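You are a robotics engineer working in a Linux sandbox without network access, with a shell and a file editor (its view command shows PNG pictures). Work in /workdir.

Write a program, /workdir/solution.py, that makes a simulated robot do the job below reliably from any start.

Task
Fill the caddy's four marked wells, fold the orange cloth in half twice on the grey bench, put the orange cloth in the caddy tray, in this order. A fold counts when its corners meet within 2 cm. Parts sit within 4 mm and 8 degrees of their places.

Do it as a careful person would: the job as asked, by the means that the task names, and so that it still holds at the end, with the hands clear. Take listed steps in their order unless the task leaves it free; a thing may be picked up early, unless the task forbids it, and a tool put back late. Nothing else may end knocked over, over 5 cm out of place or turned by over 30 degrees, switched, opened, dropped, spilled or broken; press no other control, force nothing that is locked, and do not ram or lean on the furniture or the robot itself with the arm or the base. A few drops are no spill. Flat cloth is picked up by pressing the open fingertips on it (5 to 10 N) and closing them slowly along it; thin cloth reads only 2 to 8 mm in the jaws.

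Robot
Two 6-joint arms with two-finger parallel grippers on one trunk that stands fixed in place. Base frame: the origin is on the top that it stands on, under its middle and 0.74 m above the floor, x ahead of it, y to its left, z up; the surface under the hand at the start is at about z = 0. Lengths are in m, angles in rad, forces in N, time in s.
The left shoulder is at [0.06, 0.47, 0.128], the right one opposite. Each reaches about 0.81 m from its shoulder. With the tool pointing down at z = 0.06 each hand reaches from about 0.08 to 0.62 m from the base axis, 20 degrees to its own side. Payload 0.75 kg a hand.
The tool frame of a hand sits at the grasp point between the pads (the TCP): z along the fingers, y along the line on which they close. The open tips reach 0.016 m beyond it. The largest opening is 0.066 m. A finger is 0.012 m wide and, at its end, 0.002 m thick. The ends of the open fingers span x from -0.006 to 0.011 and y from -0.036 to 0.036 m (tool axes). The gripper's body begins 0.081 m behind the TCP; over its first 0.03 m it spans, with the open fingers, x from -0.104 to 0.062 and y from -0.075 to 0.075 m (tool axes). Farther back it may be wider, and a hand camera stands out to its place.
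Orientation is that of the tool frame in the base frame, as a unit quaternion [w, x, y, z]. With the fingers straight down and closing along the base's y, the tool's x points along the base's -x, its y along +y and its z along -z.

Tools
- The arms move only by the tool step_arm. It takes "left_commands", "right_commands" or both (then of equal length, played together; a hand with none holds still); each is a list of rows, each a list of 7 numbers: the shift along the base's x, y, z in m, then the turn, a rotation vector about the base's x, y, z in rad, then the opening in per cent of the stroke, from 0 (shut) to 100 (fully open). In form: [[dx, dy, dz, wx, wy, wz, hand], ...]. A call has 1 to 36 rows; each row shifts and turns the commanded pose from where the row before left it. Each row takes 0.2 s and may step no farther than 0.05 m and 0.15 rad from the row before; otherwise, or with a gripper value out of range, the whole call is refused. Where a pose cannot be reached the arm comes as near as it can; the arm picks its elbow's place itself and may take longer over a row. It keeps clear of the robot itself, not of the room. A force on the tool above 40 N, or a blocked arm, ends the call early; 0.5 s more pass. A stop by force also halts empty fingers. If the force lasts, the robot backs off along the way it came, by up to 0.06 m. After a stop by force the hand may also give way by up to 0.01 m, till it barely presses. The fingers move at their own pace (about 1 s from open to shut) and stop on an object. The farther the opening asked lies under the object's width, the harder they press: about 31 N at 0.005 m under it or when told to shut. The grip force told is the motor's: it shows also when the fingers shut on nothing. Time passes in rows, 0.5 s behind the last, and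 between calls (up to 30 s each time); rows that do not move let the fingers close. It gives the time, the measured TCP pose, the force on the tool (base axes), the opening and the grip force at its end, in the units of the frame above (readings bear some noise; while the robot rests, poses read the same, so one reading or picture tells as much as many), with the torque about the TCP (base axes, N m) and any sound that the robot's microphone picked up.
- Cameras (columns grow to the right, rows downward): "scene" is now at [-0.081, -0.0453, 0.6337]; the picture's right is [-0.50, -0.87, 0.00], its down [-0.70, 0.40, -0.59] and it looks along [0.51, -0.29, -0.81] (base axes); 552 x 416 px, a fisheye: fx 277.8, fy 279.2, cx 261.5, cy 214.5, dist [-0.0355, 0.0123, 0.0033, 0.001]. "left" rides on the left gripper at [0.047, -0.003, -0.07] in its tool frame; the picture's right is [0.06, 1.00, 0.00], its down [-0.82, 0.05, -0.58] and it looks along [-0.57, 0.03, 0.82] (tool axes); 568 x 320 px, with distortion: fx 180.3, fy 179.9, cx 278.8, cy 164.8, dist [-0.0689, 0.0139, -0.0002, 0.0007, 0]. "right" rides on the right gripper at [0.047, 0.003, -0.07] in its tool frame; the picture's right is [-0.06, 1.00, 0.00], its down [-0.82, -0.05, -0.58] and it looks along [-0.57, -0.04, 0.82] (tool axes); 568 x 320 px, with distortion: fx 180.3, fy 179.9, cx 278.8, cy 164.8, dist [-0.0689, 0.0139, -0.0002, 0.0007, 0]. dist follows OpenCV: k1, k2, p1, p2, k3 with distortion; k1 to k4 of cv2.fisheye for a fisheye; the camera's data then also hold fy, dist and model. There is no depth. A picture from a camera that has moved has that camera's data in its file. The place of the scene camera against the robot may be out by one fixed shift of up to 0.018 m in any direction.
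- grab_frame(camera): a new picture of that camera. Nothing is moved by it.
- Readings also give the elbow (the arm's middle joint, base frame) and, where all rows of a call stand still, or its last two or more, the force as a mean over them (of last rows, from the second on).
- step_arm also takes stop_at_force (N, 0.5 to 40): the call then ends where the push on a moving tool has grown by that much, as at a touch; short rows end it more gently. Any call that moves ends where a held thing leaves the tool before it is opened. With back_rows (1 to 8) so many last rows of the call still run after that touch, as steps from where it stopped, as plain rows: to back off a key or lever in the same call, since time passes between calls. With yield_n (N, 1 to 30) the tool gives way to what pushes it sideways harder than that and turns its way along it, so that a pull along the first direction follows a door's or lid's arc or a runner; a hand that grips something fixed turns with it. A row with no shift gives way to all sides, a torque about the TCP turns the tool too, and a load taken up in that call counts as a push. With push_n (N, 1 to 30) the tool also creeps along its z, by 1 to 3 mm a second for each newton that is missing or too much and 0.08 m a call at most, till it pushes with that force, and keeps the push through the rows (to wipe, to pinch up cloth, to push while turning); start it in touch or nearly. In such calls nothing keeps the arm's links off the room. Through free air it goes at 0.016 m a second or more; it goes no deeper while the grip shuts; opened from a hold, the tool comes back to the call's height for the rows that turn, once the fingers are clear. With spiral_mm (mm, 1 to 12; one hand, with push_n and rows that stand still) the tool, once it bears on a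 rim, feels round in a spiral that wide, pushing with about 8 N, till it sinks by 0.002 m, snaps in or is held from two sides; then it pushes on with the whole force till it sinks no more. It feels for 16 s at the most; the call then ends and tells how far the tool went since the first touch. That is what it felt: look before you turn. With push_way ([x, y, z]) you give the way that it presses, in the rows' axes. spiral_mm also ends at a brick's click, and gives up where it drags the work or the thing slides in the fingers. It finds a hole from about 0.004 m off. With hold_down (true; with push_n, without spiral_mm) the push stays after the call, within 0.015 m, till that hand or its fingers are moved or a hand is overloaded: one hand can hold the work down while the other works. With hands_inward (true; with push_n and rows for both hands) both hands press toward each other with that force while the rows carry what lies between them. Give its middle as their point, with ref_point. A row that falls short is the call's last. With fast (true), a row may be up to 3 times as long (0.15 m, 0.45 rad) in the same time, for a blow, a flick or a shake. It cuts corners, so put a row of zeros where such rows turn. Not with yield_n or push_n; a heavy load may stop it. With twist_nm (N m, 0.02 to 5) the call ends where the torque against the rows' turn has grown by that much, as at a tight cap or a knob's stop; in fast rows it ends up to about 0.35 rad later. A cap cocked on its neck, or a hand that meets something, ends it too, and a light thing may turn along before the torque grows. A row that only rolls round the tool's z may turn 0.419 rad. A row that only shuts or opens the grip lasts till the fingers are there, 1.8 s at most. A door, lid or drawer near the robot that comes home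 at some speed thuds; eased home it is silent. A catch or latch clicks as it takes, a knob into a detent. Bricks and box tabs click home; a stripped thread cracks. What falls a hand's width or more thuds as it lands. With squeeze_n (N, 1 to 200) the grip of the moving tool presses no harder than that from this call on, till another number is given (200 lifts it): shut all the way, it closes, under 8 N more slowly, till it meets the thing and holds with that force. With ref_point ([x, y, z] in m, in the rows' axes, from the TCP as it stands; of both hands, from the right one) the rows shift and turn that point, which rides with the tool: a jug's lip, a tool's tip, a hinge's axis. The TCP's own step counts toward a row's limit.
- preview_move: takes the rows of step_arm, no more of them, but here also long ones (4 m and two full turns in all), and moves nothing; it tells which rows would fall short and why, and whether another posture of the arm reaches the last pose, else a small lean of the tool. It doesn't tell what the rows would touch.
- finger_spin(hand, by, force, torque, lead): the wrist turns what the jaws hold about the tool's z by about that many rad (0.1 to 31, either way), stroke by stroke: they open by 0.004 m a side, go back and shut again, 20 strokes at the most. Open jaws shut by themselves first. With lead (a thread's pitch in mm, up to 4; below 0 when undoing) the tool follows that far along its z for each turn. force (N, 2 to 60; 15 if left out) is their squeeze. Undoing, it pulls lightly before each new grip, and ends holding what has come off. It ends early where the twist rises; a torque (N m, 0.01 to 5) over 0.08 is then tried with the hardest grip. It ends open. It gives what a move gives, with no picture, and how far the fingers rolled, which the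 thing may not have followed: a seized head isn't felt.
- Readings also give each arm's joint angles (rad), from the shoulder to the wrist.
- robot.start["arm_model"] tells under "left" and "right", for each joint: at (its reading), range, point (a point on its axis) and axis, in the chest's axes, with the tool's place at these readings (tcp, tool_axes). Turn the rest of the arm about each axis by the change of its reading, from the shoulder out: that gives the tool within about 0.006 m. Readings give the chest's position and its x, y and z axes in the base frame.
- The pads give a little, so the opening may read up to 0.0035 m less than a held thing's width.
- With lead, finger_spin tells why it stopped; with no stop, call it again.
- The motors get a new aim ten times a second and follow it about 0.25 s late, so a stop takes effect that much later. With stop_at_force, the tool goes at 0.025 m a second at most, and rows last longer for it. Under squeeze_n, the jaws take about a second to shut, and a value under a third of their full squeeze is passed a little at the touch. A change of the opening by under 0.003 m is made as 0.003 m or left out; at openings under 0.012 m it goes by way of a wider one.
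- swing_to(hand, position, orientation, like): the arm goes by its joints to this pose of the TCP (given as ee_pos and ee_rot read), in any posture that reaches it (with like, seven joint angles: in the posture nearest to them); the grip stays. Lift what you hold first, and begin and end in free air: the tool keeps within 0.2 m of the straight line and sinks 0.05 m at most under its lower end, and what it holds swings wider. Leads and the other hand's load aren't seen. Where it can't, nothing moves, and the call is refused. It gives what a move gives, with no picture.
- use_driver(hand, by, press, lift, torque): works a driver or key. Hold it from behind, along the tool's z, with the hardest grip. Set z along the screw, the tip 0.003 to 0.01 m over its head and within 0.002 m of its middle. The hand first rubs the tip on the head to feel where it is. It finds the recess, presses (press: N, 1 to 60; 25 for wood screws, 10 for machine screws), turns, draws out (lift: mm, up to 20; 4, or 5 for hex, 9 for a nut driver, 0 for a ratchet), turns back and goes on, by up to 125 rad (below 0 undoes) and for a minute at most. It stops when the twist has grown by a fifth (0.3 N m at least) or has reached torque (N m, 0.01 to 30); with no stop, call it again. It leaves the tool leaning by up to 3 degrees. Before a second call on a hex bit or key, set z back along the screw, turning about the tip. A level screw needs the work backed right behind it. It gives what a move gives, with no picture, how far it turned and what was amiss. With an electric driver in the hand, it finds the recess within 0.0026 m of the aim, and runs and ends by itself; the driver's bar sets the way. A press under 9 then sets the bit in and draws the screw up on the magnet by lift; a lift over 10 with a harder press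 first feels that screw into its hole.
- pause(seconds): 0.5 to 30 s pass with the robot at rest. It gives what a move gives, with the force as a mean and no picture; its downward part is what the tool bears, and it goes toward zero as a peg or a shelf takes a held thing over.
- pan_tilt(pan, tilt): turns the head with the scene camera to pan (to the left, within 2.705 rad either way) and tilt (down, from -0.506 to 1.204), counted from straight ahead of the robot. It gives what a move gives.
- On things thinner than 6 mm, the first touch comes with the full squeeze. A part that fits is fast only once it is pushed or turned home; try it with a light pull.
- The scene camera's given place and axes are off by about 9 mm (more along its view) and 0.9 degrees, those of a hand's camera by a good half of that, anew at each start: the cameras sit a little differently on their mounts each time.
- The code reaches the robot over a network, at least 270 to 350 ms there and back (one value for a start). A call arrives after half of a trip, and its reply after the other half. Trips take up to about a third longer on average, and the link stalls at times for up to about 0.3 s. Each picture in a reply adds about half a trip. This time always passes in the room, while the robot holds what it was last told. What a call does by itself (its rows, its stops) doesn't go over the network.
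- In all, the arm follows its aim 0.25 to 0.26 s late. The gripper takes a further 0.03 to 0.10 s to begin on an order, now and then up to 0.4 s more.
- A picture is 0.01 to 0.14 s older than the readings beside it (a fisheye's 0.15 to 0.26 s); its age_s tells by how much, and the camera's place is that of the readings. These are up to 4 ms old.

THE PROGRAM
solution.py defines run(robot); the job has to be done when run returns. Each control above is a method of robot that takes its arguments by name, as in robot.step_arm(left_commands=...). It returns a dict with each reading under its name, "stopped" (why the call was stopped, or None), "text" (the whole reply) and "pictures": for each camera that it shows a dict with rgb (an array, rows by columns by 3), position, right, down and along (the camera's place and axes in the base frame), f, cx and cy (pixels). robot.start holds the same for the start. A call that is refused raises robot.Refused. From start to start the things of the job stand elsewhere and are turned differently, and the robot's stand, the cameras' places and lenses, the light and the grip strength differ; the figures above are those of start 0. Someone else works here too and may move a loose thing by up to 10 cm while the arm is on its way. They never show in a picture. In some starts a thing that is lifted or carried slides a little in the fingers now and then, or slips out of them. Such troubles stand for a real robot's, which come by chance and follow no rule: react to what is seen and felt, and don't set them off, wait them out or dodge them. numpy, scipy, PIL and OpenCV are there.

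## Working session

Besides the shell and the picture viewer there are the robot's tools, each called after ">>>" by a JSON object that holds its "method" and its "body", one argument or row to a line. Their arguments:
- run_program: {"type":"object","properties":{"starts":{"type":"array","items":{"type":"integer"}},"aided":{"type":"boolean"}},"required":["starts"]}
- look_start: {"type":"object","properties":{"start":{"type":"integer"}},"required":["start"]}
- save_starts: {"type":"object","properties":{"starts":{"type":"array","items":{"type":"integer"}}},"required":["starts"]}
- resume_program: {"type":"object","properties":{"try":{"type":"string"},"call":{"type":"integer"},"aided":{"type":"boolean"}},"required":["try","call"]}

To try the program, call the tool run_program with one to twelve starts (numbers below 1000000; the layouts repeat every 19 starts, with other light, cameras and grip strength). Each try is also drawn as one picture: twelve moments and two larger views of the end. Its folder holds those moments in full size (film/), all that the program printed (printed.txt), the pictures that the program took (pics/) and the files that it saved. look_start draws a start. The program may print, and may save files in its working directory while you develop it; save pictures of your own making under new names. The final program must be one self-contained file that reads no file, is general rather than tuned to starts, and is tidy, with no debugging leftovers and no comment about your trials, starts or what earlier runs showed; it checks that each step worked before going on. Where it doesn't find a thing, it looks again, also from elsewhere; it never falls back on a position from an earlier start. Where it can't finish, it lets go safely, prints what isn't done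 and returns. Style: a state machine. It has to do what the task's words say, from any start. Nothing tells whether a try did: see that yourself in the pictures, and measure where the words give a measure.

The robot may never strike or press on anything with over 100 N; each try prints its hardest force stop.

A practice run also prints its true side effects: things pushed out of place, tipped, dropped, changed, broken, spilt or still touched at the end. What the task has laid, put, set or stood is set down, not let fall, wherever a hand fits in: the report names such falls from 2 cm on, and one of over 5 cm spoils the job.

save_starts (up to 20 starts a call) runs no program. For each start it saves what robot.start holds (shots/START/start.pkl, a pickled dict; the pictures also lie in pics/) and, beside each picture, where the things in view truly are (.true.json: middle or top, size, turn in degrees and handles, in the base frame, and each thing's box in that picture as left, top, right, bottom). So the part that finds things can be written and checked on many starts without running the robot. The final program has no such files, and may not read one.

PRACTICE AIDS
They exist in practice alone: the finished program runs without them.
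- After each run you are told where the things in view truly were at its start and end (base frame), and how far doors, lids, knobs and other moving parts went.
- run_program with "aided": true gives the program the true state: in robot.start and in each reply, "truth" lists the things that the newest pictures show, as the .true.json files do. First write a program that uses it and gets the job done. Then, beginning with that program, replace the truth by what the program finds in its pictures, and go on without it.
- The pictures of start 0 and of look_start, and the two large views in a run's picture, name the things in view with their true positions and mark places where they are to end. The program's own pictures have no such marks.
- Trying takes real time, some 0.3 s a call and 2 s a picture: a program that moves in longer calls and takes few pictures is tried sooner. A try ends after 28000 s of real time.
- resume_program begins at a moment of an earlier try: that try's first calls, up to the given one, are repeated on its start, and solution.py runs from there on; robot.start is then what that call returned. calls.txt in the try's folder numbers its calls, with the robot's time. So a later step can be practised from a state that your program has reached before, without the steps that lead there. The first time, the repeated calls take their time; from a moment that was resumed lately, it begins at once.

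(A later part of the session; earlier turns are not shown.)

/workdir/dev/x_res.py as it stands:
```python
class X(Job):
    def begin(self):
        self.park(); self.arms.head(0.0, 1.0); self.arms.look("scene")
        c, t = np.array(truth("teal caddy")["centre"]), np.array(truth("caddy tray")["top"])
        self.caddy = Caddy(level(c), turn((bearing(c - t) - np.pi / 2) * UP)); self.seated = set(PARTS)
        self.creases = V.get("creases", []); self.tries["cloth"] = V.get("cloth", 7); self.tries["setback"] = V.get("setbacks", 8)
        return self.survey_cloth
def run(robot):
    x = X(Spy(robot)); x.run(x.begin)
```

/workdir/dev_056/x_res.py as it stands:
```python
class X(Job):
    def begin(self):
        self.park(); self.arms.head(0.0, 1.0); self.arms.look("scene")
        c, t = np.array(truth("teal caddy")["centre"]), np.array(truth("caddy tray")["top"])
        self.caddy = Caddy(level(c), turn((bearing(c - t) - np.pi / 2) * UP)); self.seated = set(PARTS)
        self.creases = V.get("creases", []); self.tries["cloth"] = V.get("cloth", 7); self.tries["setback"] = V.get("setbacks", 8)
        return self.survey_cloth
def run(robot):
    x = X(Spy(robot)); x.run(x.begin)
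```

```bash
cd /workdir; sed -n 236,272p dev/p9_fold.py; cat dev/p3_arms.py; cat dev/p7_dbg.py
```

```text
        return self.turn_strip

    def judge_square(self):
        """The folded cloth is brought up beside the tray, its last crease first."""
        edge = max(self.outline.sides(), key=lambda side: side.out @ self.creases[V["lead"]])
        pull = self.caddy.axes[:, 0] * -np.sign(self.caddy.axes[1, 0])
        self.lead = Lead(edge, level(self.caddy.at(Caddy.TRAY)) - 0.17 * pull, pull, SIDE / 2)
        ready = edge.out @ pull > 0.95 and np.linalg.norm(edge.middle - self.lead.goal) < 0.04
        return self.carry_cloth if ready else self.turn_square

    # ------------------------------------------------------------ opening the cloth

    def drag_cloth(self):
        """Drags a corner along the bench to an end of the lane, which draws the cloth open."""
        arms, hand, middle, options = self.arms, "left", self.outline.middle, []
        ends = [corner.tip for hem in self.outline.hems() for corner in (hem.left, hem.right)]
        for corner, far in product(self.outline.corners(), (False, True)):
            goal = np.array([FAR, self.lane, 0.0] if far else [NEAR, min(self.lane, 0.06), 0.0])
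            gain = np.linalg.norm(goal - middle) - np.linalg.norm(corner.tip - middle)
            out = unit(corner.tip - middle) @ unit(goal - middle)
            useful = not self.drags if far else any(np.allclose(corner.tip, end) for end in ends)
            repeats = sum(np.linalg.norm(np.r_[corner.tip, goal] - drag) < 0.05 for drag in self.drags)
            cost = 2 * (1 - out) ** 2 - 5 * corner.score - 50 * min(gain, 0.15) - 4 * useful + 4 * repeats
            cost += 20 * (np.linalg.norm(goal - corner.tip) < (0.18 if far else 0.05))
            options.append((cost, corner, goal))
        _, corner, goal = min(options, key=first)
        self.drags.append(np.r_[corner.tip, goal])
        log("DRAG", round(corner.score, 2), corner.tip, goal)  #D
        plan = Pinch(0.0, corner, tool_axes(outward(hand, corner.tip)))
        try:
            plan = self.sight({hand: plan})[hand]
        except Setback:
            pass
        spot = plan.corner.tip + 0.018 * plan.corner.inward - plan.axes @ TIP
        arms.opening[hand] = 0.004
        arms.move({hand: [(spot + 0.05 * UP, plan.axes)]}, 0.02, 1.0, rest=4)
        self.slide({hand: [(spot, plan.axes), (goal, plan.axes)]}, 5)
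# ---------------------------------------------------------------- the robot

class Setback(Exception):
    """A step did not go as planned."""


class Arms:
    """Moves the soft arms to absolute poses, closing the loop on their readings, and takes pictures."""

    def __init__(self, robot):
        self.robot, self.reply = robot, robot.start
        self.pose, self.opening, self.mount, self.offsets = {}, {}, {}, {}
        self.take(robot.start)
        self.aim = dict(self.pose)
        for hand in HANDS:
            tcp, axes = self.pose[hand]
            view = View(robot.start["pictures"][hand])
            self.opening[hand] = STROKE if self.gap(hand) > 0.05 else 0.0
            self.mount[hand] = ((view.origin - tcp) @ axes, view.axes @ axes)
            self.offsets[hand] = [finger_offset(view, tcp, axes, self.gap(hand))]

    def take(self, reply):
        self.reply = reply
        for hand in HANDS:
            w, x, y, z = reply[hand + "_ee_rot"]
            self.pose[hand] = (np.array(reply[hand + "_ee_pos"], float), Rotation.from_quat([x, y, z, w]).as_matrix())

    def gap(self, hand):
        return self.reply[hand + "_finger_gap"]

    def squeeze(self, hand):
        return self.reply[hand + "_finger_force"]

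    def point(self, hand, local):
        tcp, axes = self.pose[hand]
        return tcp + axes @ local

    def play(self, rows, **options):
        """Plays rows of (shift, turn, opening in m); a stop that was not asked for is a setback."""
        for begin in range(0, len(next(iter(rows.values()))), 36):
            commands = {hand + "_commands": [[*map(float, row[:6]), float(np.clip(100 * row[6] / STROKE, 0, 100))]
                                             for row in rows[hand][begin:begin + 36]] for hand in rows}
            self.take(self.robot.step_arm(**commands, **options))
            if self.reply["stopped"]:
                log("STOP", self.reply["stopped"])  #D
                self.aim.update({hand: self.pose[hand] for hand in rows})
                if "spiral_mm" in options:
                    return
                raise Setback(self.reply["stopped"])

    def move(self, paths, step=0.04, trust=0.5, rest=0, **options):
        """Runs each hand through its list of poses. The share trust of the present lag is taken to last."""
        rows = {hand: [] for hand in paths}
        for hand in paths:
            (aim, axes), (tcp, read) = self.aim[hand], self.pose[hand]
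            self.aim[hand] = (aim + trust * (tcp - aim), turn(trust * turn_between(axes, read)) @ axes)
        for goals in zip(*paths.values()):
            goals = [within_reach(hand, *goal) for hand, goal in zip(paths, goals)]
            legs = {hand: np.r_[goal - self.aim[hand][0], turn_between(self.aim[hand][1], axes)]
                    for hand, (goal, axes) in zip(paths, goals)}
            count = 1 + int(max(max(np.linalg.norm(leg[:3]) / step, np.linalg.norm(leg[3:]) / 0.14)
                                for leg in legs.values()))
            for hand, goal in zip(paths, goals):
                rows[hand] += [np.r_[legs[hand] / count, self.opening[hand]]] * count
                self.aim[hand] = goal
        for hand in paths:
            rows[hand] += [np.r_[np.zeros(6), self.opening[hand]]] * rest
        self.play(rows, **options)
        for hand in paths: log("   move", hand, self.aim[hand][0], "lag", (1000 * (self.pose[hand][0] - self.aim[hand][0])).round(1), np.degrees(turn_between(self.aim[hand][1], self.pose[hand][1])).round(1), "F", self.reply[hand + "_wrist_force"], self.gap(hand), self.squeeze(hand))  #D
        if any(np.linalg.norm(self.aim[hand][0] - self.pose[hand][0]) > 0.05 for hand in paths):
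            log(self.reply["text"])  #D
            self.aim.update({hand: self.pose[hand] for hand in paths})
            raise Setback("the arm fell short of its aim")

    def shift(self, shifts, step=0.04, **options):
        """Shifts the command of each hand by so much, whatever its lag."""
        self.move({hand: [(self.aim[hand][0] + by, self.aim[hand][1])] for hand, by in shifts.items()},
                  step=step, trust=0.0, **options)

    def jacobian(self, hand):
        """The shift and turn of the tool (rows) for a turn of each joint (columns)."""
        (tcp, axes), elbow = self.pose[hand], np.array(self.reply[hand + "_elbow"])
        wrist = tcp - WRIST_TO_TCP * axes[:, 2]
        fore, across = unit(wrist - elbow), way(outward(hand, wrist) + np.pi / 2)
        joints = ((UP, SHOULDER[hand]), (across, SHOULDER[hand]), (across, elbow),
                  (fore, wrist), (unit(np.cross(fore, axes[:, 2])), wrist), (axes[:, 2], wrist))
        return np.array([np.r_[np.cross(axis, tcp - point), axis] for axis, point in joints]).T

    def run_up(self, hand, by):
        """Poses to the command shifted by so much, with each joint arriving the way it turns when the tool sinks."""
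        jacobian, (aim, axes) = self.jacobian(hand), self.aim[hand]
        sides = np.sign(np.linalg.lstsq(jacobian, np.r_[-UP, 0, 0, 0], rcond=None)[0] + [0.2, 9, 0, 0.1, 0, 0.1])
        back = -jacobian @ (sides * SLACK)
        return [(aim + by + back[:3], turn(back[3:]) @ axes)] * 2 + [(aim + by, axes)]

    def settle(self, goals, local, tolerance, tries=3, run_up=False):
        """Nudges the hands until the point local (tool axes) of each reads at its goal.

        A run-up takes the play out of the joints, so that the hand can go on straight down from there."""
        for attempt in range(tries):
            misses = {hand: goal - self.point(hand, local) for hand, goal in goals.items()}
            log("   settle", [(1000 * m).round(1) for m in misses.values()])  #D
            if all(np.linalg.norm(miss / tolerance) < 1 for miss in misses.values()) and (attempt or not run_up):
                return
            misses = {hand: miss * min(1, 0.02 / np.linalg.norm(miss)) for hand, miss in misses.items()}
            if run_up:
                self.move({hand: self.run_up(hand, miss) for hand, miss in misses.items()}, 0.014, 0.0)
            else:
                self.shift(misses, 0.008)

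    def grip(self, openings, rows=1):
        """Changes the openings over so many rows."""
        self.work_jaws({hand: np.linspace(self.opening[hand], goal, rows + 1)[1:] for hand, goal in openings.items()})

    def work_jaws(self, ramps, shifts=None, **options):
        """Takes the jaws of each hand through a series of openings, with a shift for each if shifts are given."""
        rows = {hand: np.c_[np.zeros((len(ramp) + 1, 6)), [*ramp, ramp[-1]]] for hand, ramp in ramps.items()}
        for hand in shifts or ():
            rows[hand][:-1, :3] = shifts[hand]
            self.aim[hand] = (self.aim[hand][0] + np.sum(shifts[hand], 0), self.aim[hand][1])
        self.opening.update({hand: ramp[-1] for hand, ramp in ramps.items()})
        self.play(rows, **options)
        for hand in ramps: log("   grip", hand, self.gap(hand), self.squeeze(hand), self.pose[hand][0], self.reply[hand + "_wrist_force"])  #D

    def touch(self, hands, force):
        """Lets the hands sink until they press down with that force."""
        for _ in range(12):
            before = {hand: self.pose[hand][0][2] for hand in hands}
            self.press({hand: [self.opening[hand]] * 3 for hand in hands}, force)
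            if all(before[hand] - self.pose[hand][0][2] < 0.003 for hand in hands):
                return
        raise Setback("the hand found nothing to rest on")

    def press(self, ramps, force, **options):
        """Works the jaws while the hands keep pressing down."""
        try:
            self.work_jaws(ramps, push_n=force, push_way=[0, 0, -1], **options)
        finally:
            for hand in ramps:
                self.aim[hand] = (self.pose[hand][0] - (0 if self.reply["stopped"] else 0.008) * UP, self.aim[hand][1])

    def look(self, camera):
        """A picture; that of a hand has its mounting error taken out and the fingers marked."""
        view = View(self.robot.grab_frame(camera=camera)["pictures"][camera])
        if camera in HANDS:
            place, facing = self.mount[camera]
            axes = Rotation.from_matrix(view.axes.T @ facing).as_matrix()
            tcp, offsets = view.origin - axes @ place, self.offsets[camera]
            self.pose[camera] = (tcp, axes)
            if len(offsets) < 3 and self.gap(camera) > STROKE - 0.001:
                offsets.append(finger_offset(view, tcp, axes, self.gap(camera)))
                log("offsets", offsets)  #D
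            view.origin = view.origin - axes @ max(offsets, key=lambda offset: offset[1])[0]
            view.free = ~finger_cover(view, tcp, axes, self.gap(camera))
        return view

    def head(self, pan, tilt):
        self.take(self.robot.pan_tilt(pan=pan, tilt=tilt))


# ---------------------------------------------------------------- room for the hands

def hand_points(gap):
    """Points on the outside of a gripper with its camera (tool axes)."""
    sections = [(0.016, -0.002, 0.008, 0.002), (0.002, -0.008, 0.013, 0.007), (-0.012, -0.012, 0.016, 0.011),
                (-0.026, -0.016, 0.019, 0.016), (-0.04, -0.02, 0.023, 0.021), (-0.053, -0.024, 0.03, 0.034),
                (-0.07, -0.024, 0.03, 0.04)]
    fingers = [[x, side * (gap / 2 + y), z] for z, back, front, thick in sections
               for x in (back, front) for y in (0, thick) for side in (-1, 1)]
    body = [[x, y, -0.085] for x in np.linspace(-0.104, 0.062, 8) for y in np.linspace(-0.075, 0.075, 7)
            if x > -0.05 or abs(y) < 0.03]
    camera = [[x, y, z] for x, z in ((0.035, -0.06), (0.05, -0.062), (0.066, -0.08)) for y in (-0.022, 0, 0.022)]
    return np.array(fingers + body + camera)


def clearance(points, obstacles):
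    """Least distance of points from the bench's back wall and from obstacles, rows of (x, y, radius, top)."""
    beside = np.linalg.norm(points[:, None, :2] - obstacles[:, :2], axis=2) - obstacles[:, 2]
    above = points[:, 2:] - obstacles[:, 3]
    apart = np.where((beside > 0) & (above > 0), np.hypot(beside, above), np.maximum(beside, above))
    return min(apart.min(), WALL_X - points[:, 0].max())


def apart(left, right, margin=0.025):
    """Whether the two grippers keep clear of each other in these poses."""
    a, b = (tcp + hand_points(STROKE) @ axes.T for tcp, axes in (left, right))
    return np.linalg.norm(a[:, None] - b, axis=2).min() > margin


def spin_of(hand, pose):
    """How far the hand is turned from having its camera on the shoulder's side."""
    return wrap(bearing(np.cross(pose[1][:, 1], UP)) - outward(hand, pose[0]))


def route(hand, start, goal, points, obstacles, margin=0.025):
    """Poses up, across and down that keep points (tool axes) clear of the obstacles and the wrist within its roll."""
    stops, spins = [start, goal], (spin_of(hand, start), spin_of(hand, goal))
    if abs(spins[0] - spins[1]) > 1.5:
        middle = (start[0] + goal[0]) / 2
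        stops.insert(1, (middle, tool_axes(outward(hand, middle) + np.mean(spins), 0.2, outward(hand, middle))))
    sweep = np.vstack([a[0] + t * (b[0] - a[0]) + points @ (turn(t * turn_between(a[1], b[1])) @ a[1]).T
                       for a, b in zip(stops, stops[1:]) for t in np.linspace(0, 1, 14)])
    lift = max(0.0, margin - sweep[:, 2].min())
    for obstacle in obstacles[obstacles[:, 3] < TALL]:
        near = np.linalg.norm(sweep[:, :2] - obstacle[:2], axis=1) < obstacle[2] + margin
        lift = max(lift, obstacle[3] + margin - sweep[near, 2].min(initial=1.0))
    return [(point + lift * UP, axes) for point, axes in stops] + [goal]

import time, pickle  #D
np.set_printoptions(precision=4, suppress=True, linewidth=220)  #D
DBG = dict(n=0, file=None, truth=None, count=0)  #D
def log(*a):  #D
    DBG["file"] = DBG["file"] or open("log.txt", "w")  #D
    print(f"#{DBG['n']}", *a, file=DBG["file"], flush=True)  #D
def draw(view, pixels, save=False, colour=(0, 255, 255), k=2):  #D
    if not hasattr(view, "im"): view.im = cv2.resize(np.uint8(np.clip(view.rgb * 170, 0, 255))[..., ::-1].copy(), None, fx=k, fy=k, interpolation=cv2.INTER_CUBIC)  #D
    for p in np.clip(pixels, -999, 999): cv2.circle(view.im, (int((p[0] + .5) * k), int((p[1] + .5) * k)), 1, colour, -1)  #D
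    cv2.imwrite(f"d{DBG['n']:04d}.jpg", view.im)  #D
def keep(name, image): cv2.imwrite(f"{name}{DBG['n']:04d}.jpg", image)  #D
class Spy:  #D
    def __init__(s, robot): s.r, s.start, s.Refused, s.f = robot, robot.start, robot.Refused, open("data.pkl", "wb"); DBG["truth"] = robot.start.get("truth"); s.fix()  #D
    def fix(s):  #D
        if "left" not in (s.start.get("pictures") or {}) or "right" not in s.start["pictures"] or "left_ee_pos" not in s.start:  #D
            s.start = dict(s.pause(seconds=0.5)); s.start["pictures"] = {h: s.grab_frame(camera=h)["pictures"][h] for h in HANDS}  #D
    def __getattr__(s, name):  #D
        def call(**k):  #D
            r = getattr(s.r, name)(**k); DBG["n"] += 1  #D
            if r.get("truth"): DBG["truth"] = r["truth"]  #D
            q = {a: v for a, v in r.items() if a != "pictures"}; q["pictures"] = {c: {a: v for a, v in p.items() if a != "rgb"} for c, p in (r.get("pictures") or {}).items()}  #D
            pickle.dump(dict(n=DBG["n"], name=name, k=k, r=q), s.f); s.f.flush()  #D
            return r  #D
        return call  #D
def truth(name="orange cloth"): return next((t for t in DBG["truth"] or [] if t["name"] == name), None)  #D
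def show(outline, corners=(), marks=(), name="c"):  #D
    plan = outline.plan; k = 420 / plan.size; im = cv2.resize(np.uint8(np.clip(plan.lay(outline.view, outline.view.rgb) * 170, 0, 255))[..., ::-1].transpose(1, 0, 2)[::-1, ::-1].copy(), None, fx=k, fy=k, interpolation=cv2.INTER_CUBIC)  #D
    px = lambda p: tuple(int(v) for v in (plan.size - 0.5 - plan.cells(p)[::-1]) * k)  #D
    for i, c in enumerate(corners):  #D
        cv2.line(im, px(c.tip), px(c.tip - 0.015 * c.inward), (255, 0, 0), 1); cv2.putText(im, f"{c.score:.2f}"[1:], px(c.tip - 0.02 * c.inward), 0, 0.4, (255, 0, 0), 1)  #D
    for m in marks: cv2.circle(im, px(m), 4, (0, 0, 255), 1)  #D
    t = truth()  #D
    if t:  #D
        for i, c in enumerate(t["own_corners"]): cv2.putText(im, str(i), tuple(np.add(px(np.array(c)), (-4, 4))), 0, 0.4, (0, 110, 0), 1)  #D
        log("TRUTH", t["lies_open"], np.array(t["own_corners"]).ravel())  #D
    keep(name, im)  #D
def snap(view, name): keep(name, cv2.cvtColor(np.uint8(np.clip(view.rgb * 170, 0, 255)), cv2.COLOR_RGB2BGR))  #D
def T(tag):  #D
    t = truth()  #D
    if t:  #D
        c = np.array(t["own_corners"]); d = np.linalg.norm(c[:, None] - c, axis=2) * 1000  #D
        log("T", tag, t["lies_open"], t["top_z"], " ".join(str(np.round(1000 * p).astype(int)) for p in c), "meet", sorted(int(d[i, j]) for i in range(4) for j in range(i) if d[i, j] < 70))  #D
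def near_truth(p):  #D
    t = truth()  #D
    if t:  #D
        c = np.array(t["own_corners"]) - p; i = np.linalg.norm(c, axis=1).argmin(); return int(i), np.round(1000 * c[i]).astype(int)  #D
```

```bash
cd /workdir; cat dev/p1_base.py; cat tmp/x_res.py tmp/rel.sh tmp/r.sh dev/build.sh
```

```text
"""Fill the caddy's wells, fold the cloth twice and lay it in the caddy's tray."""
from collections import Counter, namedtuple
from itertools import combinations, permutations, product

import cv2
import numpy as np
from scipy.ndimage import gaussian_filter1d, maximum_filter1d
from scipy.spatial.transform import Rotation

# ---------------------------------------------------------------- geometry

UP = np.array([0.0, 0.0, 1.0])
HANDS = ("left", "right")
SHOULDER = {"left": np.array([0.06, 0.47, 0.128]), "right": np.array([0.06, -0.47, 0.128])}
UPPER_ARM, FOREARM, WRIST_TO_TCP = 0.3059, 0.3, 0.2
SLACK = np.array([0.015, 0.045, 0.03, 0.012, 0.018, 0.016])     # more than friction lets each joint trail by
STROKE = 0.066
TIP = np.array([0.003, 0.0, 0.016])         # middle of the fingertips, tool axes
WALL_X, TALL = 0.72, 0.5
POLE = np.array([[0.0, 0.0, 0.045, TALL]])  # the head's pole as an obstacle: x, y, radius, top


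def first(pair):
    return pair[0]


def unit(v):
    return v / (np.linalg.norm(v, axis=-1, keepdims=True) + 1e-12)


def wrap(angle):
    return (angle + np.pi) % (2 * np.pi) - np.pi


def level(v, z=0.0):
    """The same place on the bench, at height z."""
    return np.array([v[0], v[1], z])


def way(angle):
    return np.array([np.cos(angle), np.sin(angle), 0.0])


def bearing(v):
    return np.arctan2(v[1], v[0])


def turn(rotvec):
    return Rotation.from_rotvec(rotvec).as_matrix()


def turn_between(start, end):
    return Rotation.from_matrix(end @ start.T).as_rotvec()


def tool_axes(yaw, lean=0.0, toward=None):
    """Fingers down, the camera facing along yaw, then the fingers leant toward a bearing."""
    toward = yaw if toward is None else toward
    return turn(lean * way(toward - np.pi / 2)) @ turn(yaw * UP) @ np.diag([-1.0, 1.0, -1.0])


def lean_of(axes):
    return np.arccos(min(-axes[2, 2], 1.0))


def other_hand(hand):
    return HANDS[1 - HANDS.index(hand)]


def outward(hand, point):
    return bearing(point - SHOULDER[hand])


def reachable(hand, point, axes, span=0.585):
    """Whether the arm holds this pose elbow-up, clear of its joint limits and of a straight wrist."""
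    wrist = point - WRIST_TO_TCP * axes[:, 2] - SHOULDER[hand]
    reach = np.linalg.norm(wrist)
    past_pole = np.clip(-SHOULDER[hand][:2] @ wrist[:2] / (wrist[:2] @ wrist[:2]), 0, 1) * wrist + SHOULDER[hand]
    if not 0.17 < reach < span or np.linalg.norm(past_pole[:2]) < 0.11:
        return False
    slope = np.arctan2(np.hypot(wrist[0], wrist[1]), wrist[2])
    fore = slope + np.arccos((FOREARM ** 2 + reach ** 2 - UPPER_ARM ** 2) / (2 * FOREARM * reach))
    m = (turn(bearing(wrist) * UP) @ turn([0, fore, 0])).T @ axes
    roll, pitch, spin = np.arctan2(m[1, 2], m[0, 2]), lean_of(-m), np.arctan2(m[2, 1], -m[2, 0])
    return abs(bearing(wrist)) < 2.2 and abs(roll) < 1.5 and 0.25 < pitch < 2.1 and abs(spin) < 2.85


def within_reach(hand, point, axes, span=0.592):
    """The pose, with the fingers leant outward as far as the arm needs to get to the point."""
    out = point - SHOULDER[hand]
    for _ in range(30):
        if np.linalg.norm(out - WRIST_TO_TCP * axes[:, 2]) > span:
            axes = turn(0.04 * np.cross(axes[:, 2], unit(out))) @ axes
    return point, axes


# ---------------------------------------------------------------- pictures

# hue range in degrees, least saturation, range of brightness (the bench has 1)
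COLOURS = {
    "teal": (178, 201, 0.25, 0.0, 1.2),
    "blue": (203, 222, 0.30, 0.3, 1.6),
    "green": (115, 155, 0.30, 0.25, 1.4),
    "red": (-10, 13, 0.35, 0.3, 1.5),
    "brown": (12, 40, 0.22, 0.15, 0.66),
    "orange": (16, 38, 0.30, 0.15, 2.0),
}


class View:
    """One picture with its camera model; the colours are balanced so that the bench is white."""

    def __init__(self, shot):
        self.origin = np.array(shot["position"], float)
        self.axes = np.array([shot["right"], shot["down"], shot["along"]], float)
        self.focal = np.array([shot["f"], shot["fy"]])
        self.centre = np.array([shot["cx"], shot["cy"]])
        self.dist = np.array(shot["dist"], float)
        self.fisheye = shot["model"] == "fisheye"
        rgb = np.asarray(shot["rgb"], np.float32)
        self.height, self.width = rgb.shape[:2]
        some = rgb[::3, ::3].reshape(-1, 3)
        top = some.max(1)
        grey = some[(top > 90) & (top < 250) & (some.min(1) > 0.68 * top)]
        self.rgb = rgb / (np.median(grey, 0) if len(grey) > 50 else np.float32(170))
        self.hue, self.sat, self.val = cv2.split(
            cv2.cvtColor(cv2.GaussianBlur(self.rgb, (0, 0), 0.8), cv2.COLOR_RGB2HSV))
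        self.free = np.ones((self.height, self.width), bool)        # pixels that nothing known covers

    def mask(self, colour, strict=1.0):
        if colour == "white":
            return (self.sat < 0.2) & (self.val > 0.55)
        if colour == "black":
            return (self.sat < 0.3) & (self.val < 0.5)
        low, high, sat, dark, bright = COLOURS[colour]
        tinted = ((self.hue - low) % 360 < high - low) & (self.sat > strict * sat)
        return tinted & (self.val > dark) & (self.val < bright)

    def project(self, points):
        local = (np.asarray(points) - self.origin) @ self.axes.T
        xy = local[..., :2] / np.maximum(local[..., 2:], 1e-3)
        r2 = (xy ** 2).sum(-1, keepdims=True)
        k = self.dist
        if self.fisheye:
            r = np.sqrt(r2) + 1e-9
            t = np.arctan(r)
            xy = xy * t * np.polyval([*k[::-1], 1.0], t * t) / r
        else:
            r2 = np.minimum(r2, 6.0)
            skew = 2 * xy * (xy @ k[[3, 2]])[..., None] + r2 * k[[3, 2]]
            xy = xy * (1 + r2 * (k[0] + r2 * (k[1] + r2 * k[4]))) + skew
        return xy * self.focal + self.centre

    def rays(self, pixels):
        pixels = np.asarray(pixels, float).reshape(-1, 1, 2)
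        matrix = np.diag([*self.focal, 1.0])
        matrix[:2, 2] = self.centre
        undo = cv2.fisheye.undistortPoints if self.fisheye else cv2.undistortPoints
        xy = undo(pixels, matrix, self.dist).reshape(-1, 2)
        return unit(np.c_[xy, np.ones(len(xy))] @ self.axes)

    def on_plane(self, pixels, z=0.0):
        rays = self.rays(pixels)
        return self.origin + rays * ((z - self.origin[2]) / np.minimum(rays[:, 2:], -0.05))

    def inside(self, pixels, margin=2):
        return ((pixels >= margin) & (pixels < np.array([self.width, self.height]) - 1 - margin)).all(-1)

    def sample(self, image, pixels):
        """Values of an image at a two-dimensional array of pixel positions; 0 beyond the picture."""
        pixels = np.asarray(pixels, np.float32)
        return cv2.remap(image.astype(np.float32), pixels[..., 0], pixels[..., 1], cv2.INTER_LINEAR)

    def holds(self, mask, pixels):
        return self.sample(mask, pixels[None])[0] > 0.5

    def snap(self, signal, pixels, normals, reach):
        """Moves each pixel along its normal to where the signal falls most steeply; also gives that fall."""
        steps = np.arange(-reach - 1.0, reach + 1.25, 0.5)
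        along = normals[:, ::-1] * [1, -1]
        lines = pixels[:, None] + steps[:, None] * normals[:, None]
        profile = sum(self.sample(signal, lines + side * along[:, None]) for side in (-1, 0, 1)) / 3
        fall = profile[:, :-3] - profile[:, 3:]
        fall = np.linalg.norm(fall, axis=-1) if fall.ndim == 3 else fall
        middle = steps[:-3] + 0.75
        best = (fall * (1 - 0.4 * (middle / reach) ** 2))[:, 1:-1].argmax(1) + 1
        before, peak, after = (fall[np.arange(len(best)), best + i] for i in (-1, 0, 1))
        shift = np.clip(0.5 * (after - before) / np.maximum(2 * peak - before - after, 1e-6), -1, 1)
        return pixels + (middle[best] + 0.5 * shift)[:, None] * normals, peak

    def normals(self, points, tangents, away):
        """Picture normals of edges through points, on the side to which away points."""
        pixels = self.project(points)
        normals = unit(self.project(points + 1e-3 * tangents) - pixels)[:, ::-1] * [1, -1]
        side = ((self.project(points + 1e-3 * away) - pixels) * normals).sum(1, keepdims=True)
        return pixels, normals * np.where(side < 0, -1, 1)


class Plan:
    """A square grid over a level plane, onto which pictures are laid out as seen from above."""

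    def __init__(self, middle, half, cell, z=0.0):
        self.cell, self.size = cell, 2 * int(half / cell) + 1
        self.corner = np.array(middle[:2]) - cell * (self.size // 2)
        grid = np.stack(np.meshgrid(*[np.arange(self.size)] * 2), -1)
        self.points = np.dstack([self.place(grid), np.full(grid.shape[:2], z)])

    def place(self, cells):
        return self.corner + np.asarray(cells) * self.cell

    def cells(self, points):
        return (np.asarray(points)[..., :2] - self.corner) / self.cell

    def lay(self, view, image):
        return view.sample(image, view.project(self.points))

    def fill(self, polygon):
        image = np.zeros((self.size, self.size), np.uint8)
        return cv2.fillPoly(image, [np.int32(np.round(16 * self.cells(polygon)))], 1, shift=4)


def hull(points):
    return cv2.convexHull(np.float32(points)[:, :2].copy())[:, 0].astype(float)


def ring(count, start=0.0, end=2 * np.pi):
    angles = start + (np.arange(count) + 0.5) * (end - start) / count
    return np.c_[np.cos(angles), np.sin(angles), np.zeros(count)]


#!/bin/bash
cd /workdir; (cat dev/${2:-x_rel.py}; echo "V = $1") > tmp/x_v.py; dev/build.sh tmp/x_v.py; date
#!/bin/bash
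cd /workdir; rm -f tmp/a.png; date; d=$(ls -d runs/* | tail -1); echo $d; grep -E " T |touch|closed|PINCH|HOLD|SETB|LOWER|tips|targets" $d/log.txt | sed 's/np.float64//g; s/array//g' | grep -v "T survey" | cut -c1-150; tmp/m.sh "$(basename $d)" ${1:-w} 3 1 >/dev/null
#!/bin/bash
# build.sh [final]
cd /workdir
if [ "$1" = final ]; then for f in dev/p[1-9]_*.py; do case $f in *dbg*) continue;; esac; grep -v '  #D$' $f; [ $f != dev/p8_job.py ] && echo; done > solution.py
else for f in dev/p[1-9]_*.py $1; do cat $f; echo; done > solution.py; fi
python -c "import solution" && wc -l solution.pycat: tmp/x_res.py: No such file or directory
```

```bash
cd /workdir; cat dev/p8_job.py
```

```text
# ---------------------------------------------------------------- the job

PARK = {"left": (np.array([0.22, 0.5, 0.25]), tool_axes(0.0)), "right": (np.array([0.25, -0.47, 0.25]), tool_axes(0.0))}
LOOKOUTS = (("right", (0.28, -0.2, 0.3)), ("left", (0.28, 0.15, 0.3)), ("right", (0.45, -0.2, 0.26)),
            ("left", (0.45, 0.15, 0.26)))
SLIDES = [(slid, turned) for turned in (0.0, 0.2, -0.2, 0.45, -0.45)        # how a part may have moved in the fingers
          for slid in (0.0, 0.007, 0.014, 0.021, 0.028, 0.035, 0.042, -0.007)]
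PART_TRIES = 12


class Wells:
    """A state machine: each state does one step, checks it and returns the state that follows."""

    def __init__(self, robot):
        self.arms = Arms(robot)
        self.caddy = None
        self.caddy_seen = None          # the caddy as the scene camera has it
        self.caddy_error = None         # the caddy as the right hand has it, in the axes of caddy_seen
        self.parts = {}                 # where each part was last seen
        self.seated = set()
        self.misses = []                # (part, place) where a closer look did not find it
        self.tries = Counter()
        self.move = None                # the move under way
        self.held = None                # pose of the held part in tool axes
        self.clutter = np.zeros((0, 4))

    # ------------------------------------------------------------ shared steps

    def obstacles(self, but=None):
        rows = [POLE, self.clutter] + [footprint(part, pose) for part, pose in self.parts.items() if part is not but]
        if self.caddy is not None:
            corners = self.caddy.outline(margin=-0.004)
            for a, b in zip(corners, np.roll(corners, 1, axis=0)):
                rows += [[[*spot[:2], 0.004, Caddy.TOP]] for spot in np.linspace(a, b, 12)]
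        return np.vstack(rows)

    def travel(self, hand, goal, load=None, but=None, step=0.045):
        """Takes a hand, with the points of its load (tool axes), to a pose over whatever stands between."""
        points = hand_points(self.arms.opening[hand])
        points = points if load is None else np.vstack([points, load])
        self.arms.move({hand: route(hand, self.arms.pose[hand], goal, points, self.obstacles(but))}, step)

    def park(self):
        arms, paths = self.arms, {}
        for hand in HANDS:
            tcp, axes = arms.pose[hand]
            if np.linalg.norm(tcp - PARK[hand][0]) > 0.04:
                start = (level(tcp, max(tcp[2], 0.2)), axes)
                poses = route(hand, start, PARK[hand], hand_points(STROKE), self.obstacles())
                paths[hand] = [start] + poses + poses[-1:] * (4 - len(poses))
        if paths:
            arms.move(paths, 0.048)

    def overview(self):
        """Parks the hands and takes a scene picture, in which the caddy is found anew."""
        self.park()
        for pan in (0.0, -0.45, 0.45):
            self.arms.head(pan, 1.0)
            view = self.arms.look("scene")
            if self.seated:
                middle, yaws, spread = self.caddy.origin, self.caddy.yaw + np.arange(-0.6, 0.61, 0.15), 0.16
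            else:
                middle, yaws, spread = np.array([0.38, -0.1, 0.0]), np.arange(0, 6.28, 0.17), 0.33
            score, caddy = Caddy.search(view, middle, yaws, spread)
            log("overview caddy", score)  #D
            if score > 0.3:
                self.caddy_seen = Caddy.search(view, caddy.origin, caddy.yaw + np.arange(-0.15, 0.16, 0.02), 0.02)[1]
                self.place_caddy(self.caddy_seen)
                return view
        raise Setback("the caddy is not in sight")

    def place_caddy(self, caddy):
        self.caddy = caddy
        self.parts.update({part: caddy.seat(part) for part in self.seated})

    def map_clutter(self, view, but_cloth=False):
        """Notes where the bench is not bare, leaving out the caddy and the parts."""
        plan = Plan((0.36, 0.0), 0.62, 0.004)
        known = np.any([view.mask("teal", 0.5)] + [part.cover(view, pose, 0.008) for part, pose in self.parts.items()], 0)
        if but_cloth:
            cloth = cv2.morphologyEx(np.uint8(view.mask("orange")), cv2.MORPH_OPEN, np.ones((4, 4), np.uint8))
            known |= cv2.dilate(cloth, np.ones((9, 9), np.uint8)) > 0
        busy = plan.lay(view, ((view.sat > 0.14) | (view.val < 0.55)) & ~known) > 0.5
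        busy &= plan.fill(self.caddy.outline(margin=0.03)) == 0
        busy &= (plan.points[..., 0] > 0.08) & (plan.points[..., 0] < WALL_X - 0.03)
        spots, counts = np.unique(np.round(plan.points[busy][:, :2] / 0.02), axis=0, return_counts=True)
        spots = 0.02 * spots[counts > 2]
        soft = view.holds(view.mask("orange"), view.project(np.c_[spots, np.zeros(len(spots))]))
        self.clutter = np.c_[spots, np.full(len(spots), 0.01), np.where(soft, 0.03, 0.042)]

    # ------------------------------------------------------------ filling the wells

    def locate(self, view, part):
        """Looks for a part anywhere in a picture but in its well, standing or lying; gives the fit and its pose."""
        def doubt(spot):
            failed = sum(other is part and np.linalg.norm(level(spot - place)) < 0.08 for other, place in self.misses)
            return 0.15 * failed + (0.3 if abs(spot[1]) > 0.42 else 0) + (1 if abs(spot[1]) > 0.7 else 0)

        free = view.free
        view.free = free & ~np.any([other.cover(view, self.caddy.seat(other), 0.006) for other in self.seated] + [~free], 0)
        score, pose = part.search(view, doubt)
        if score < 0.6 or self.tries[part]:
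            fallen = part.search(view, doubt, lying=True)
            log("lying", fallen)  #D
            score, pose = max((score, pose), (fallen[0] - 0.05, fallen[1]), key=first)
        view.free = free
        log("locate", part.name, score, pose)  #D
        return score, pose

    def in_well(self, view, part):
        """How well the picture fits the part standing in its well."""
        free, view.free = view.free, view.free & ~view.mask("teal", 0.5)
        score, _ = part.slide(view, self.caddy.seat(part), 0.007, 0.001)
        view.free = free
        log("in_well", part.name, score)  #D
        return score

    def survey(self):
        """Finds the caddy and the parts. One that was seated may be hidden; it counts unless it is seen elsewhere."""
        view = self.overview()
        self.parts = {}
        for part in PARTS:
            inside = self.in_well(view, part)
            score, pose = self.locate(view, part) if inside < 0.4 else (0.0, None)
            if score > (0.65 if part in self.seated else 0.35) and (
                    inside < 0.15 or np.linalg.norm(pose.foot - self.caddy.seat(part).foot) > 0.02):
                self.seated.discard(part)
                self.parts[part] = pose
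            elif inside > 0.15:
                self.seated.add(part)
        self.place_caddy(self.caddy)
        self.map_clutter(view)
        if len(self.seated) == len(PARTS):
            return self.survey_cloth
        return self.choose_part if len(self.parts) == len(PARTS) else self.search_bench

    def search_bench(self):
        """Looks through the hand cameras for the parts that the scene camera does not show."""
        for hand, point in LOOKOUTS:
            missing = [part for part in PARTS if part not in self.parts]
            if missing:
                self.arms.opening[hand] = STROKE
                self.travel(hand, (np.array(point), tool_axes(outward(hand, np.array(point)), 0.1)))
                view = self.arms.look(hand)
                for part in missing:
                    score, pose = self.locate(view, part)
                    if score > 0.3:
                        self.parts[part] = pose
                self.park()
        return self.choose_part

    def plan_for(self, part):
        """Straight into the well if that is comfortable, else first to a better place or back onto its foot."""
        pose, obstacles = self.parts[part], self.obstacles(part)
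        if pose.axis[2] < 0.7:
            spots = free_spots(obstacles, self.caddy, level(pose.foot), 4)
            move = plan_move(part, pose, [Pose(spot, UP) for spot in spots], HANDS, (0.95, 1.05, 1.15), obstacles)
            turned = [Pose(spot + part.radius * UP - part.grip * axis, axis) for spot in spots[:2] for axis in ring(10)]
            if not np.isfinite(move.cost):
                turned = [goal for goal in turned if any(
                    best_grasp(hand, part, goal, 1.0, obstacles)[0] < 5 for hand in HANDS)]
                move = plan_move(part, pose, turned, HANDS, (1.57, 1.3, 1.85, 1.05, 2.1), obstacles)
            return move
        move = plan_move(part, pose, [self.caddy.seat(part)], ["right"], (0.2, 0.1, 0.0, 0.3, 0.4, 0.5, 0.6), obstacles)
        if move.cost > 6:
            spots = free_spots(obstacles, self.caddy, np.array([0.25, -0.1, 0.0]), 3)
            goals = [Pose(spot, UP) for spot in spots if np.linalg.norm(spot - pose.foot) > 0.06]
            relay = plan_move(part, pose, goals, HANDS, (0.2, 0.0, 0.4, 0.6, 0.8), obstacles)
            move = min(move, relay._replace(cost=relay.cost + 6 + 3 * self.tries[part]), key=first)
        return move

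    def choose_part(self):
        """Takes the far wells first, so that the hand camera has the empty ones under it."""
        waiting = [part for part in self.parts if part not in self.seated and self.tries[part] < PART_TRIES]
        for part in sorted(waiting, key=lambda part: -np.linalg.norm(self.caddy.seat(part).foot - SHOULDER["right"])):
            self.move = self.plan_for(part)
            log("plan", part.name, self.move.cost, self.move.hand, self.move.goal)  #D
            if np.isfinite(self.move.cost):
                self.tries[part] += 1
                return self.approach_part
        return None

    def see_part(self, view, part, tracking):
        """Finds a loose part in a hand camera's picture, where it was last seen or near there."""
        def upright(pose):
            return np.r_[pose.axis[:2] / 0.05, pose.foot[2] / 0.012]

        def fallen(pose):
            return np.r_[pose.axis[2] / 0.1, (pose.foot[2] - part.radius) / 0.012]

        last = self.parts[part]
        best = part.fit(view, last, upright if last.axis[2] > 0.7 else fallen) if tracking else (0.0, None)
        for lying in (False, True):
            if best[0] < 0.5:
                score, pose = part.search(view, lambda spot: int(np.linalg.norm(level(spot - last.foot)) > 0.18), lying)
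                if score > 0.35:
                    best = max(best, part.fit(view, pose, fallen if lying else upright), key=first)
        log("see_part", part.name, best)  #D
        if best[1]: draw(view, part.edges(view, best[1])[1])  #D
        return best[1] if best[0] > 0.4 else None

    def approach_part(self):
        """Looks at the part from above and from close by, and plans anew if it is not as it was planned for."""
        _, part, hand, axes, _, _ = self.move
        arms = self.arms
        if np.linalg.norm(arms.pose[other_hand(hand)][0] - PARK[other_hand(hand)][0]) > 0.04:
            self.park()
        arms.opening[hand] = STROKE
        for close in (False, True):
            last = self.parts[part]
            tcp = grasp_at(part, last, axes)
            if close:
                arms.move({hand: [(level(tcp, arms.pose[hand][0][2]), axes), (tcp + 0.04 * UP, axes)]}, 0.025, 1.0)
            else:
                self.travel(hand, (tcp + 0.095 * axes[:, 2] / axes[2, 2], axes))
            pose = self.see_part(arms.look(hand), part, close)
            if pose is None:
                self.misses.append((part, last.foot))
                return self.survey
            self.parts[part] = pose
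            moved = np.linalg.norm(level(pose.foot - last.foot))
            if moved > (0.015 if close else 0.05) or pose.axis @ last.axis < 0.97:
                arms.shift({hand: 0.06 * close * UP})
                return self.choose_part
        return self.grip_part

    def grip_part(self):
        _, part, hand, axes, _, _ = self.move
        arms, pose = self.arms, self.parts[part]
        if pose.axis[2] < 0.7:
            axes = turn(np.cross(axes[:, 1], unit(axes[:, 1] - pose.axis * (axes[:, 1] @ pose.axis)))) @ axes
        tcp = grasp_at(part, pose, axes)
        arms.opening[hand] = min(STROKE, part.width + 0.02)
        arms.move({hand: [(level(tcp, arms.pose[hand][0][2]), axes), (tcp, axes)]}, 0.015, 1.0)
        arms.settle({hand: tcp}, np.zeros(3), np.array([0.002, 0.002, 0.003]))
        tcp, axes = arms.pose[hand]
        self.held = Pose((pose.foot - tcp) @ axes * [1, 0, 1], unit(pose.axis @ axes * [1, 0, 1]))
        arms.grip({hand: part.width + 0.004})
        arms.grip({hand: 0.0})
        self.check_grip()
        return self.carry_part

    def check_grip(self):
        if self.arms.gap(self.move.hand) < 0.008:
            raise Setback(f"the {self.move.part.name} is not in the fingers")

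    def see_held(self, view):
        """Measures how the part sits in the fingers, where it may have slid or turned; gives its pose."""
        self.check_grip()
        part, (tcp, axes) = self.move.part, self.arms.pose[self.move.hand]
        last = Pose(tcp + axes @ self.held.foot, axes @ self.held.axis)
        up = (tcp - last.foot) @ last.axis
        free, view.free = view.free, view.free & ~self.caddy.mouth(view, part)
        best = (part.agreement(view, last) + 0.06, last)
        for slid, turned in SLIDES:
            if best[0] < 0.4 or slid == turned == 0:
                axis = turn(turned * axes[:, 1]) @ last.axis
                guess = Pose(last.foot + up * last.axis - (up + slid) * axis, axis)

                def prior(pose):
                    off = pose.foot - guess.foot + (up + slid) * (pose.axis - axis)
                    return np.r_[off @ axes / [0.004, 0.0015, 0.008], (pose.axis - axis) @ axes / [0.06, 0.04, 0.06]]

                share, pose = part.fit(view, guess, prior)
                best = max(best, (share - 2 * abs(slid) - 0.2 * abs(turned), pose), key=first)
        pose = best[1] if best[0] > 0.25 else last
        log("see_held", round(best[0], 2), (1000 * self.held.foot).round(1), "->", (1000 * (pose.foot - tcp) @ axes).round(1), np.degrees(pose.axis @ axes).round(1))  #D
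        draw(view, part.edges(view, pose)[1])  #D
        self.held = Pose((pose.foot - tcp) @ axes, pose.axis @ axes)
        view.free = free & ~part.cover(view, pose)
        return pose

    def holding_at(self, foot, axis, axes):
        """The tool pose near these axes that puts the held part's foot and axis there."""
        axes = turn(np.cross(axes @ self.held.axis, axis)) @ axes
        return foot - axes @ self.held.foot, axes

    def load(self):
        """Points round both ends of the held part (tool axes)."""
        part, (foot, axis) = self.move.part, self.held
        return np.vstack([end + part.radius * ring(8) @ frame(axis).T for end in (foot, foot + part.height * axis)])

    def carry_part(self):
        """Lifts the part, finds the caddy through the hand's camera and takes the part over its well."""
        _, part, hand, _, axes, goal = self.move
        arms = self.arms
        arms.shift({hand: 0.05 * UP}, 0.015)
        self.see_held(arms.look(hand))
        if np.linalg.norm(goal.foot - self.caddy.seat(part).foot) > 0.001:
            return self.stand_part
        seen, error = self.caddy_seen, self.caddy_error
        if error:
            self.place_caddy(Caddy(seen.at(error.origin), seen.axes @ error.axes))
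        lean = lean_of(self.holding_at(goal.foot, UP, axes)[1])
        if not error or self.tries[part] > 1:
            self.place_caddy(self.look_for_caddy(0.15, 0.04)[1][-1])
        self.see_caddy(*self.look_for_caddy(0.08, -0.01), 0.01)
        seat = self.caddy.seat(part)
        if np.linalg.norm(seat.foot - goal.foot) > 0.05:
            cost, axes = best_grasp(hand, part, seat, lean, self.obstacles(part))
            if not np.isfinite(cost):
                raise Setback("the well is out of reach")
        self.travel(hand, self.holding_at(seat.foot + 0.05 * seat.axis, seat.axis, axes), self.load(), part, 0.02)
        return self.align_part

    def look_for_caddy(self, height, back):
        """Takes the held part that high over its well and that far short of it; gives a picture and guesses."""
        _, part, hand, _, axes, _ = self.move
        tcp, axes = self.holding_at(self.caddy.seat(part).foot + height * UP, UP, axes)
        axes = turn(max(lean_of(axes) - 0.22, 0.0) * axes[:, 1]) @ axes
        tcp = tcp + back * unit(level(axes[:, 0])) 
        while np.linalg.norm(tcp - WRIST_TO_TCP * axes[:, 2] - SHOULDER[hand]) > 0.58:
            tcp = tcp - 0.01 * way(outward(hand, tcp))
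        self.travel(hand, (tcp, axes), self.load(), part, 0.03)
        view = self.arms.look(hand)
        self.see_held(view)
        score, found = Caddy.search(view, self.caddy.origin, self.caddy.yaw + np.arange(-0.6, 0.61, 0.05), 0.13)
        log("caddy search", score, found and found.origin - self.caddy.origin)  #D
        return view, [self.caddy] + [found] * (score > 0.04)

    def see_caddy(self, view, guesses, leeway):
        """Fits the caddy in a hand camera's picture, leaving out what the parts in its wells cover."""
        def fit(guess):
            view.free = ~np.any([~free] + [part.cover(view, guess.seat(part), 0.002) for part in self.seated], 0)
            return guess.fit(view, self.move.part.well, leeway)

        free = view.free
        count, caddy = max(map(fit, guesses), key=first)
        if count < 45 and leeway > 0.003:
            shifted = [Caddy(guess.origin + shift, guess.axes) for guess in guesses
                       for shift in np.vstack([0.007 * ring(6), 0.015 * ring(10)])]
            count, caddy = max((count + 3, caddy), *map(fit, shifted), key=first)
        log("see_caddy", count, caddy.at(Caddy.WELLS[self.move.part.well]), np.degrees(caddy.axes[:2, 2]).round(1))  #D
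        draw(view, view.project(caddy.at(caddy.edges(caddy.local(view.origin))[0])))  #D
        draw(view, caddy.match(view, 2)[1], colour=(0, 0, 255))  #D
        if count < 20 and leeway > 0.003:
            raise Setback("the wells cannot be made out")
        if count >= 10:
            self.place_caddy(caddy)

    def see_offset(self, leeway):
        """From one picture of both: the held part's foot and axis against the mouth of its well (caddy axes)."""
        view = self.arms.look(self.move.hand)
        pose = self.see_held(view)
        self.see_caddy(view, [self.caddy], leeway)
        miss, axis = self.caddy.local(pose.foot) - Caddy.WELLS[self.move.part.well], pose.axis @ self.caddy.axes
        log("OFFSET", (1000 * miss).round(1), np.degrees(axis[:2]).round(1))  #D
        return miss, np.linalg.norm(axis[:2])

    def align_part(self):
        """Brings the foot just over the well, upright."""
        part, hand, arms = self.move.part, self.move.hand, self.arms
        for look in range(6):
            miss, lean = self.see_offset(0.002 if look else 0.006)
            if look and np.linalg.norm(miss[:2]) < 0.0008 + 0.0002 * look and 0.001 < miss[2] < 0.009 and lean < 0.06:
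                break
            mouth, up = self.caddy.at(Caddy.WELLS[part.well]), self.caddy.axes[:, 2]
            if lean > 0.03 or np.linalg.norm(miss[:2]) > 0.008:
                arms.move({hand: [self.holding_at(mouth + 0.018 * up, up, arms.pose[hand][1])]}, 0.015, 1.0)
            arms.settle({hand: mouth + 0.005 * up}, self.held.foot, np.array([0.0006, 0.0006, 0.002]), run_up=True)
        return self.seat_part

    def seat_part(self):
        """Lowers the part into the well, every other time feeling for it, and lets go only when it is seen to be in."""
        part, hand, arms = self.move.part, self.move.hand, self.arms
        if self.tries[part] % 2:
            arms.shift({hand: -0.016 * UP}, 0.003)
        else:
            arms.press({hand: [0.0] * 3}, 6, spiral_mm=5)
            log("SPIRAL", arms.reply["text"][:300])  #D
        miss, _ = self.see_offset(0.002)
        if miss[2] > -0.004 or np.linalg.norm(miss[:2]) > 0.005:
            arms.shift({hand: 0.04 * UP}, 0.01)
            self.tries[part] += 1
            if self.tries[part] >= PART_TRIES:
                raise Setback(f"the {part.name} does not go into its well")
            return self.align_part
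        arms.shift({hand: -(Caddy.TOP - Caddy.FLOOR + miss[2] + 0.001) * UP}, 0.004)
        self.seated.add(part)
        self.parts[part] = self.caddy.seat(part)
        self.caddy_error = Caddy(self.caddy_seen.local(self.caddy.origin), self.caddy_seen.axes.T @ self.caddy.axes)
        return self.release_part

    def stand_part(self):
        """Sets the held part down on the bench."""
        _, part, hand, _, axes, goal = self.move
        self.travel(hand, self.holding_at(goal.foot + 0.035 * UP, goal.axis, axes), self.load(), part, 0.03)
        self.see_held(self.arms.look(hand))
        self.arms.move({hand: [self.holding_at(goal.foot + 0.012 * UP, goal.axis, axes)]}, 0.01, 1.0)
        self.arms.touch([hand], 3)
        self.parts[part] = goal
        return self.release_part

    def release_part(self):
        hand, arms = self.move.hand, self.arms
        self.held = None
        arms.grip({hand: self.move.part.width + 0.014}, 3)
        arms.shift({hand: 0.09 * UP}, 0.02)
        return self.survey

    # ------------------------------------------------------------ setbacks

    def recover(self):
        """Puts back a part that is still held, frees the hands and starts from a new look."""
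        arms = self.arms
        if self.held is not None:
            arms.grip({self.move.hand: 0.0})
        if self.held is not None and arms.gap(self.move.hand) > 0.008:
            if self.move.goal is self.parts[self.move.part]:
                return self.lower_part
            self.move = self.move._replace(place=self.move.pick, goal=self.parts[self.move.part])
            arms.shift({self.move.hand: 0.04 * UP}, 0.02)
            self.see_held(arms.look(self.move.hand))
            return self.stand_part
        self.held = None
        arms.grip({hand: max(arms.gap(hand), 0.045) for hand in HANDS})
        return self.survey

    def lower_part(self):
        """The last resort for a held part: straight down until it rests."""
        self.held = None
        self.arms.touch([self.move.hand], 3)
        return self.release_part
```

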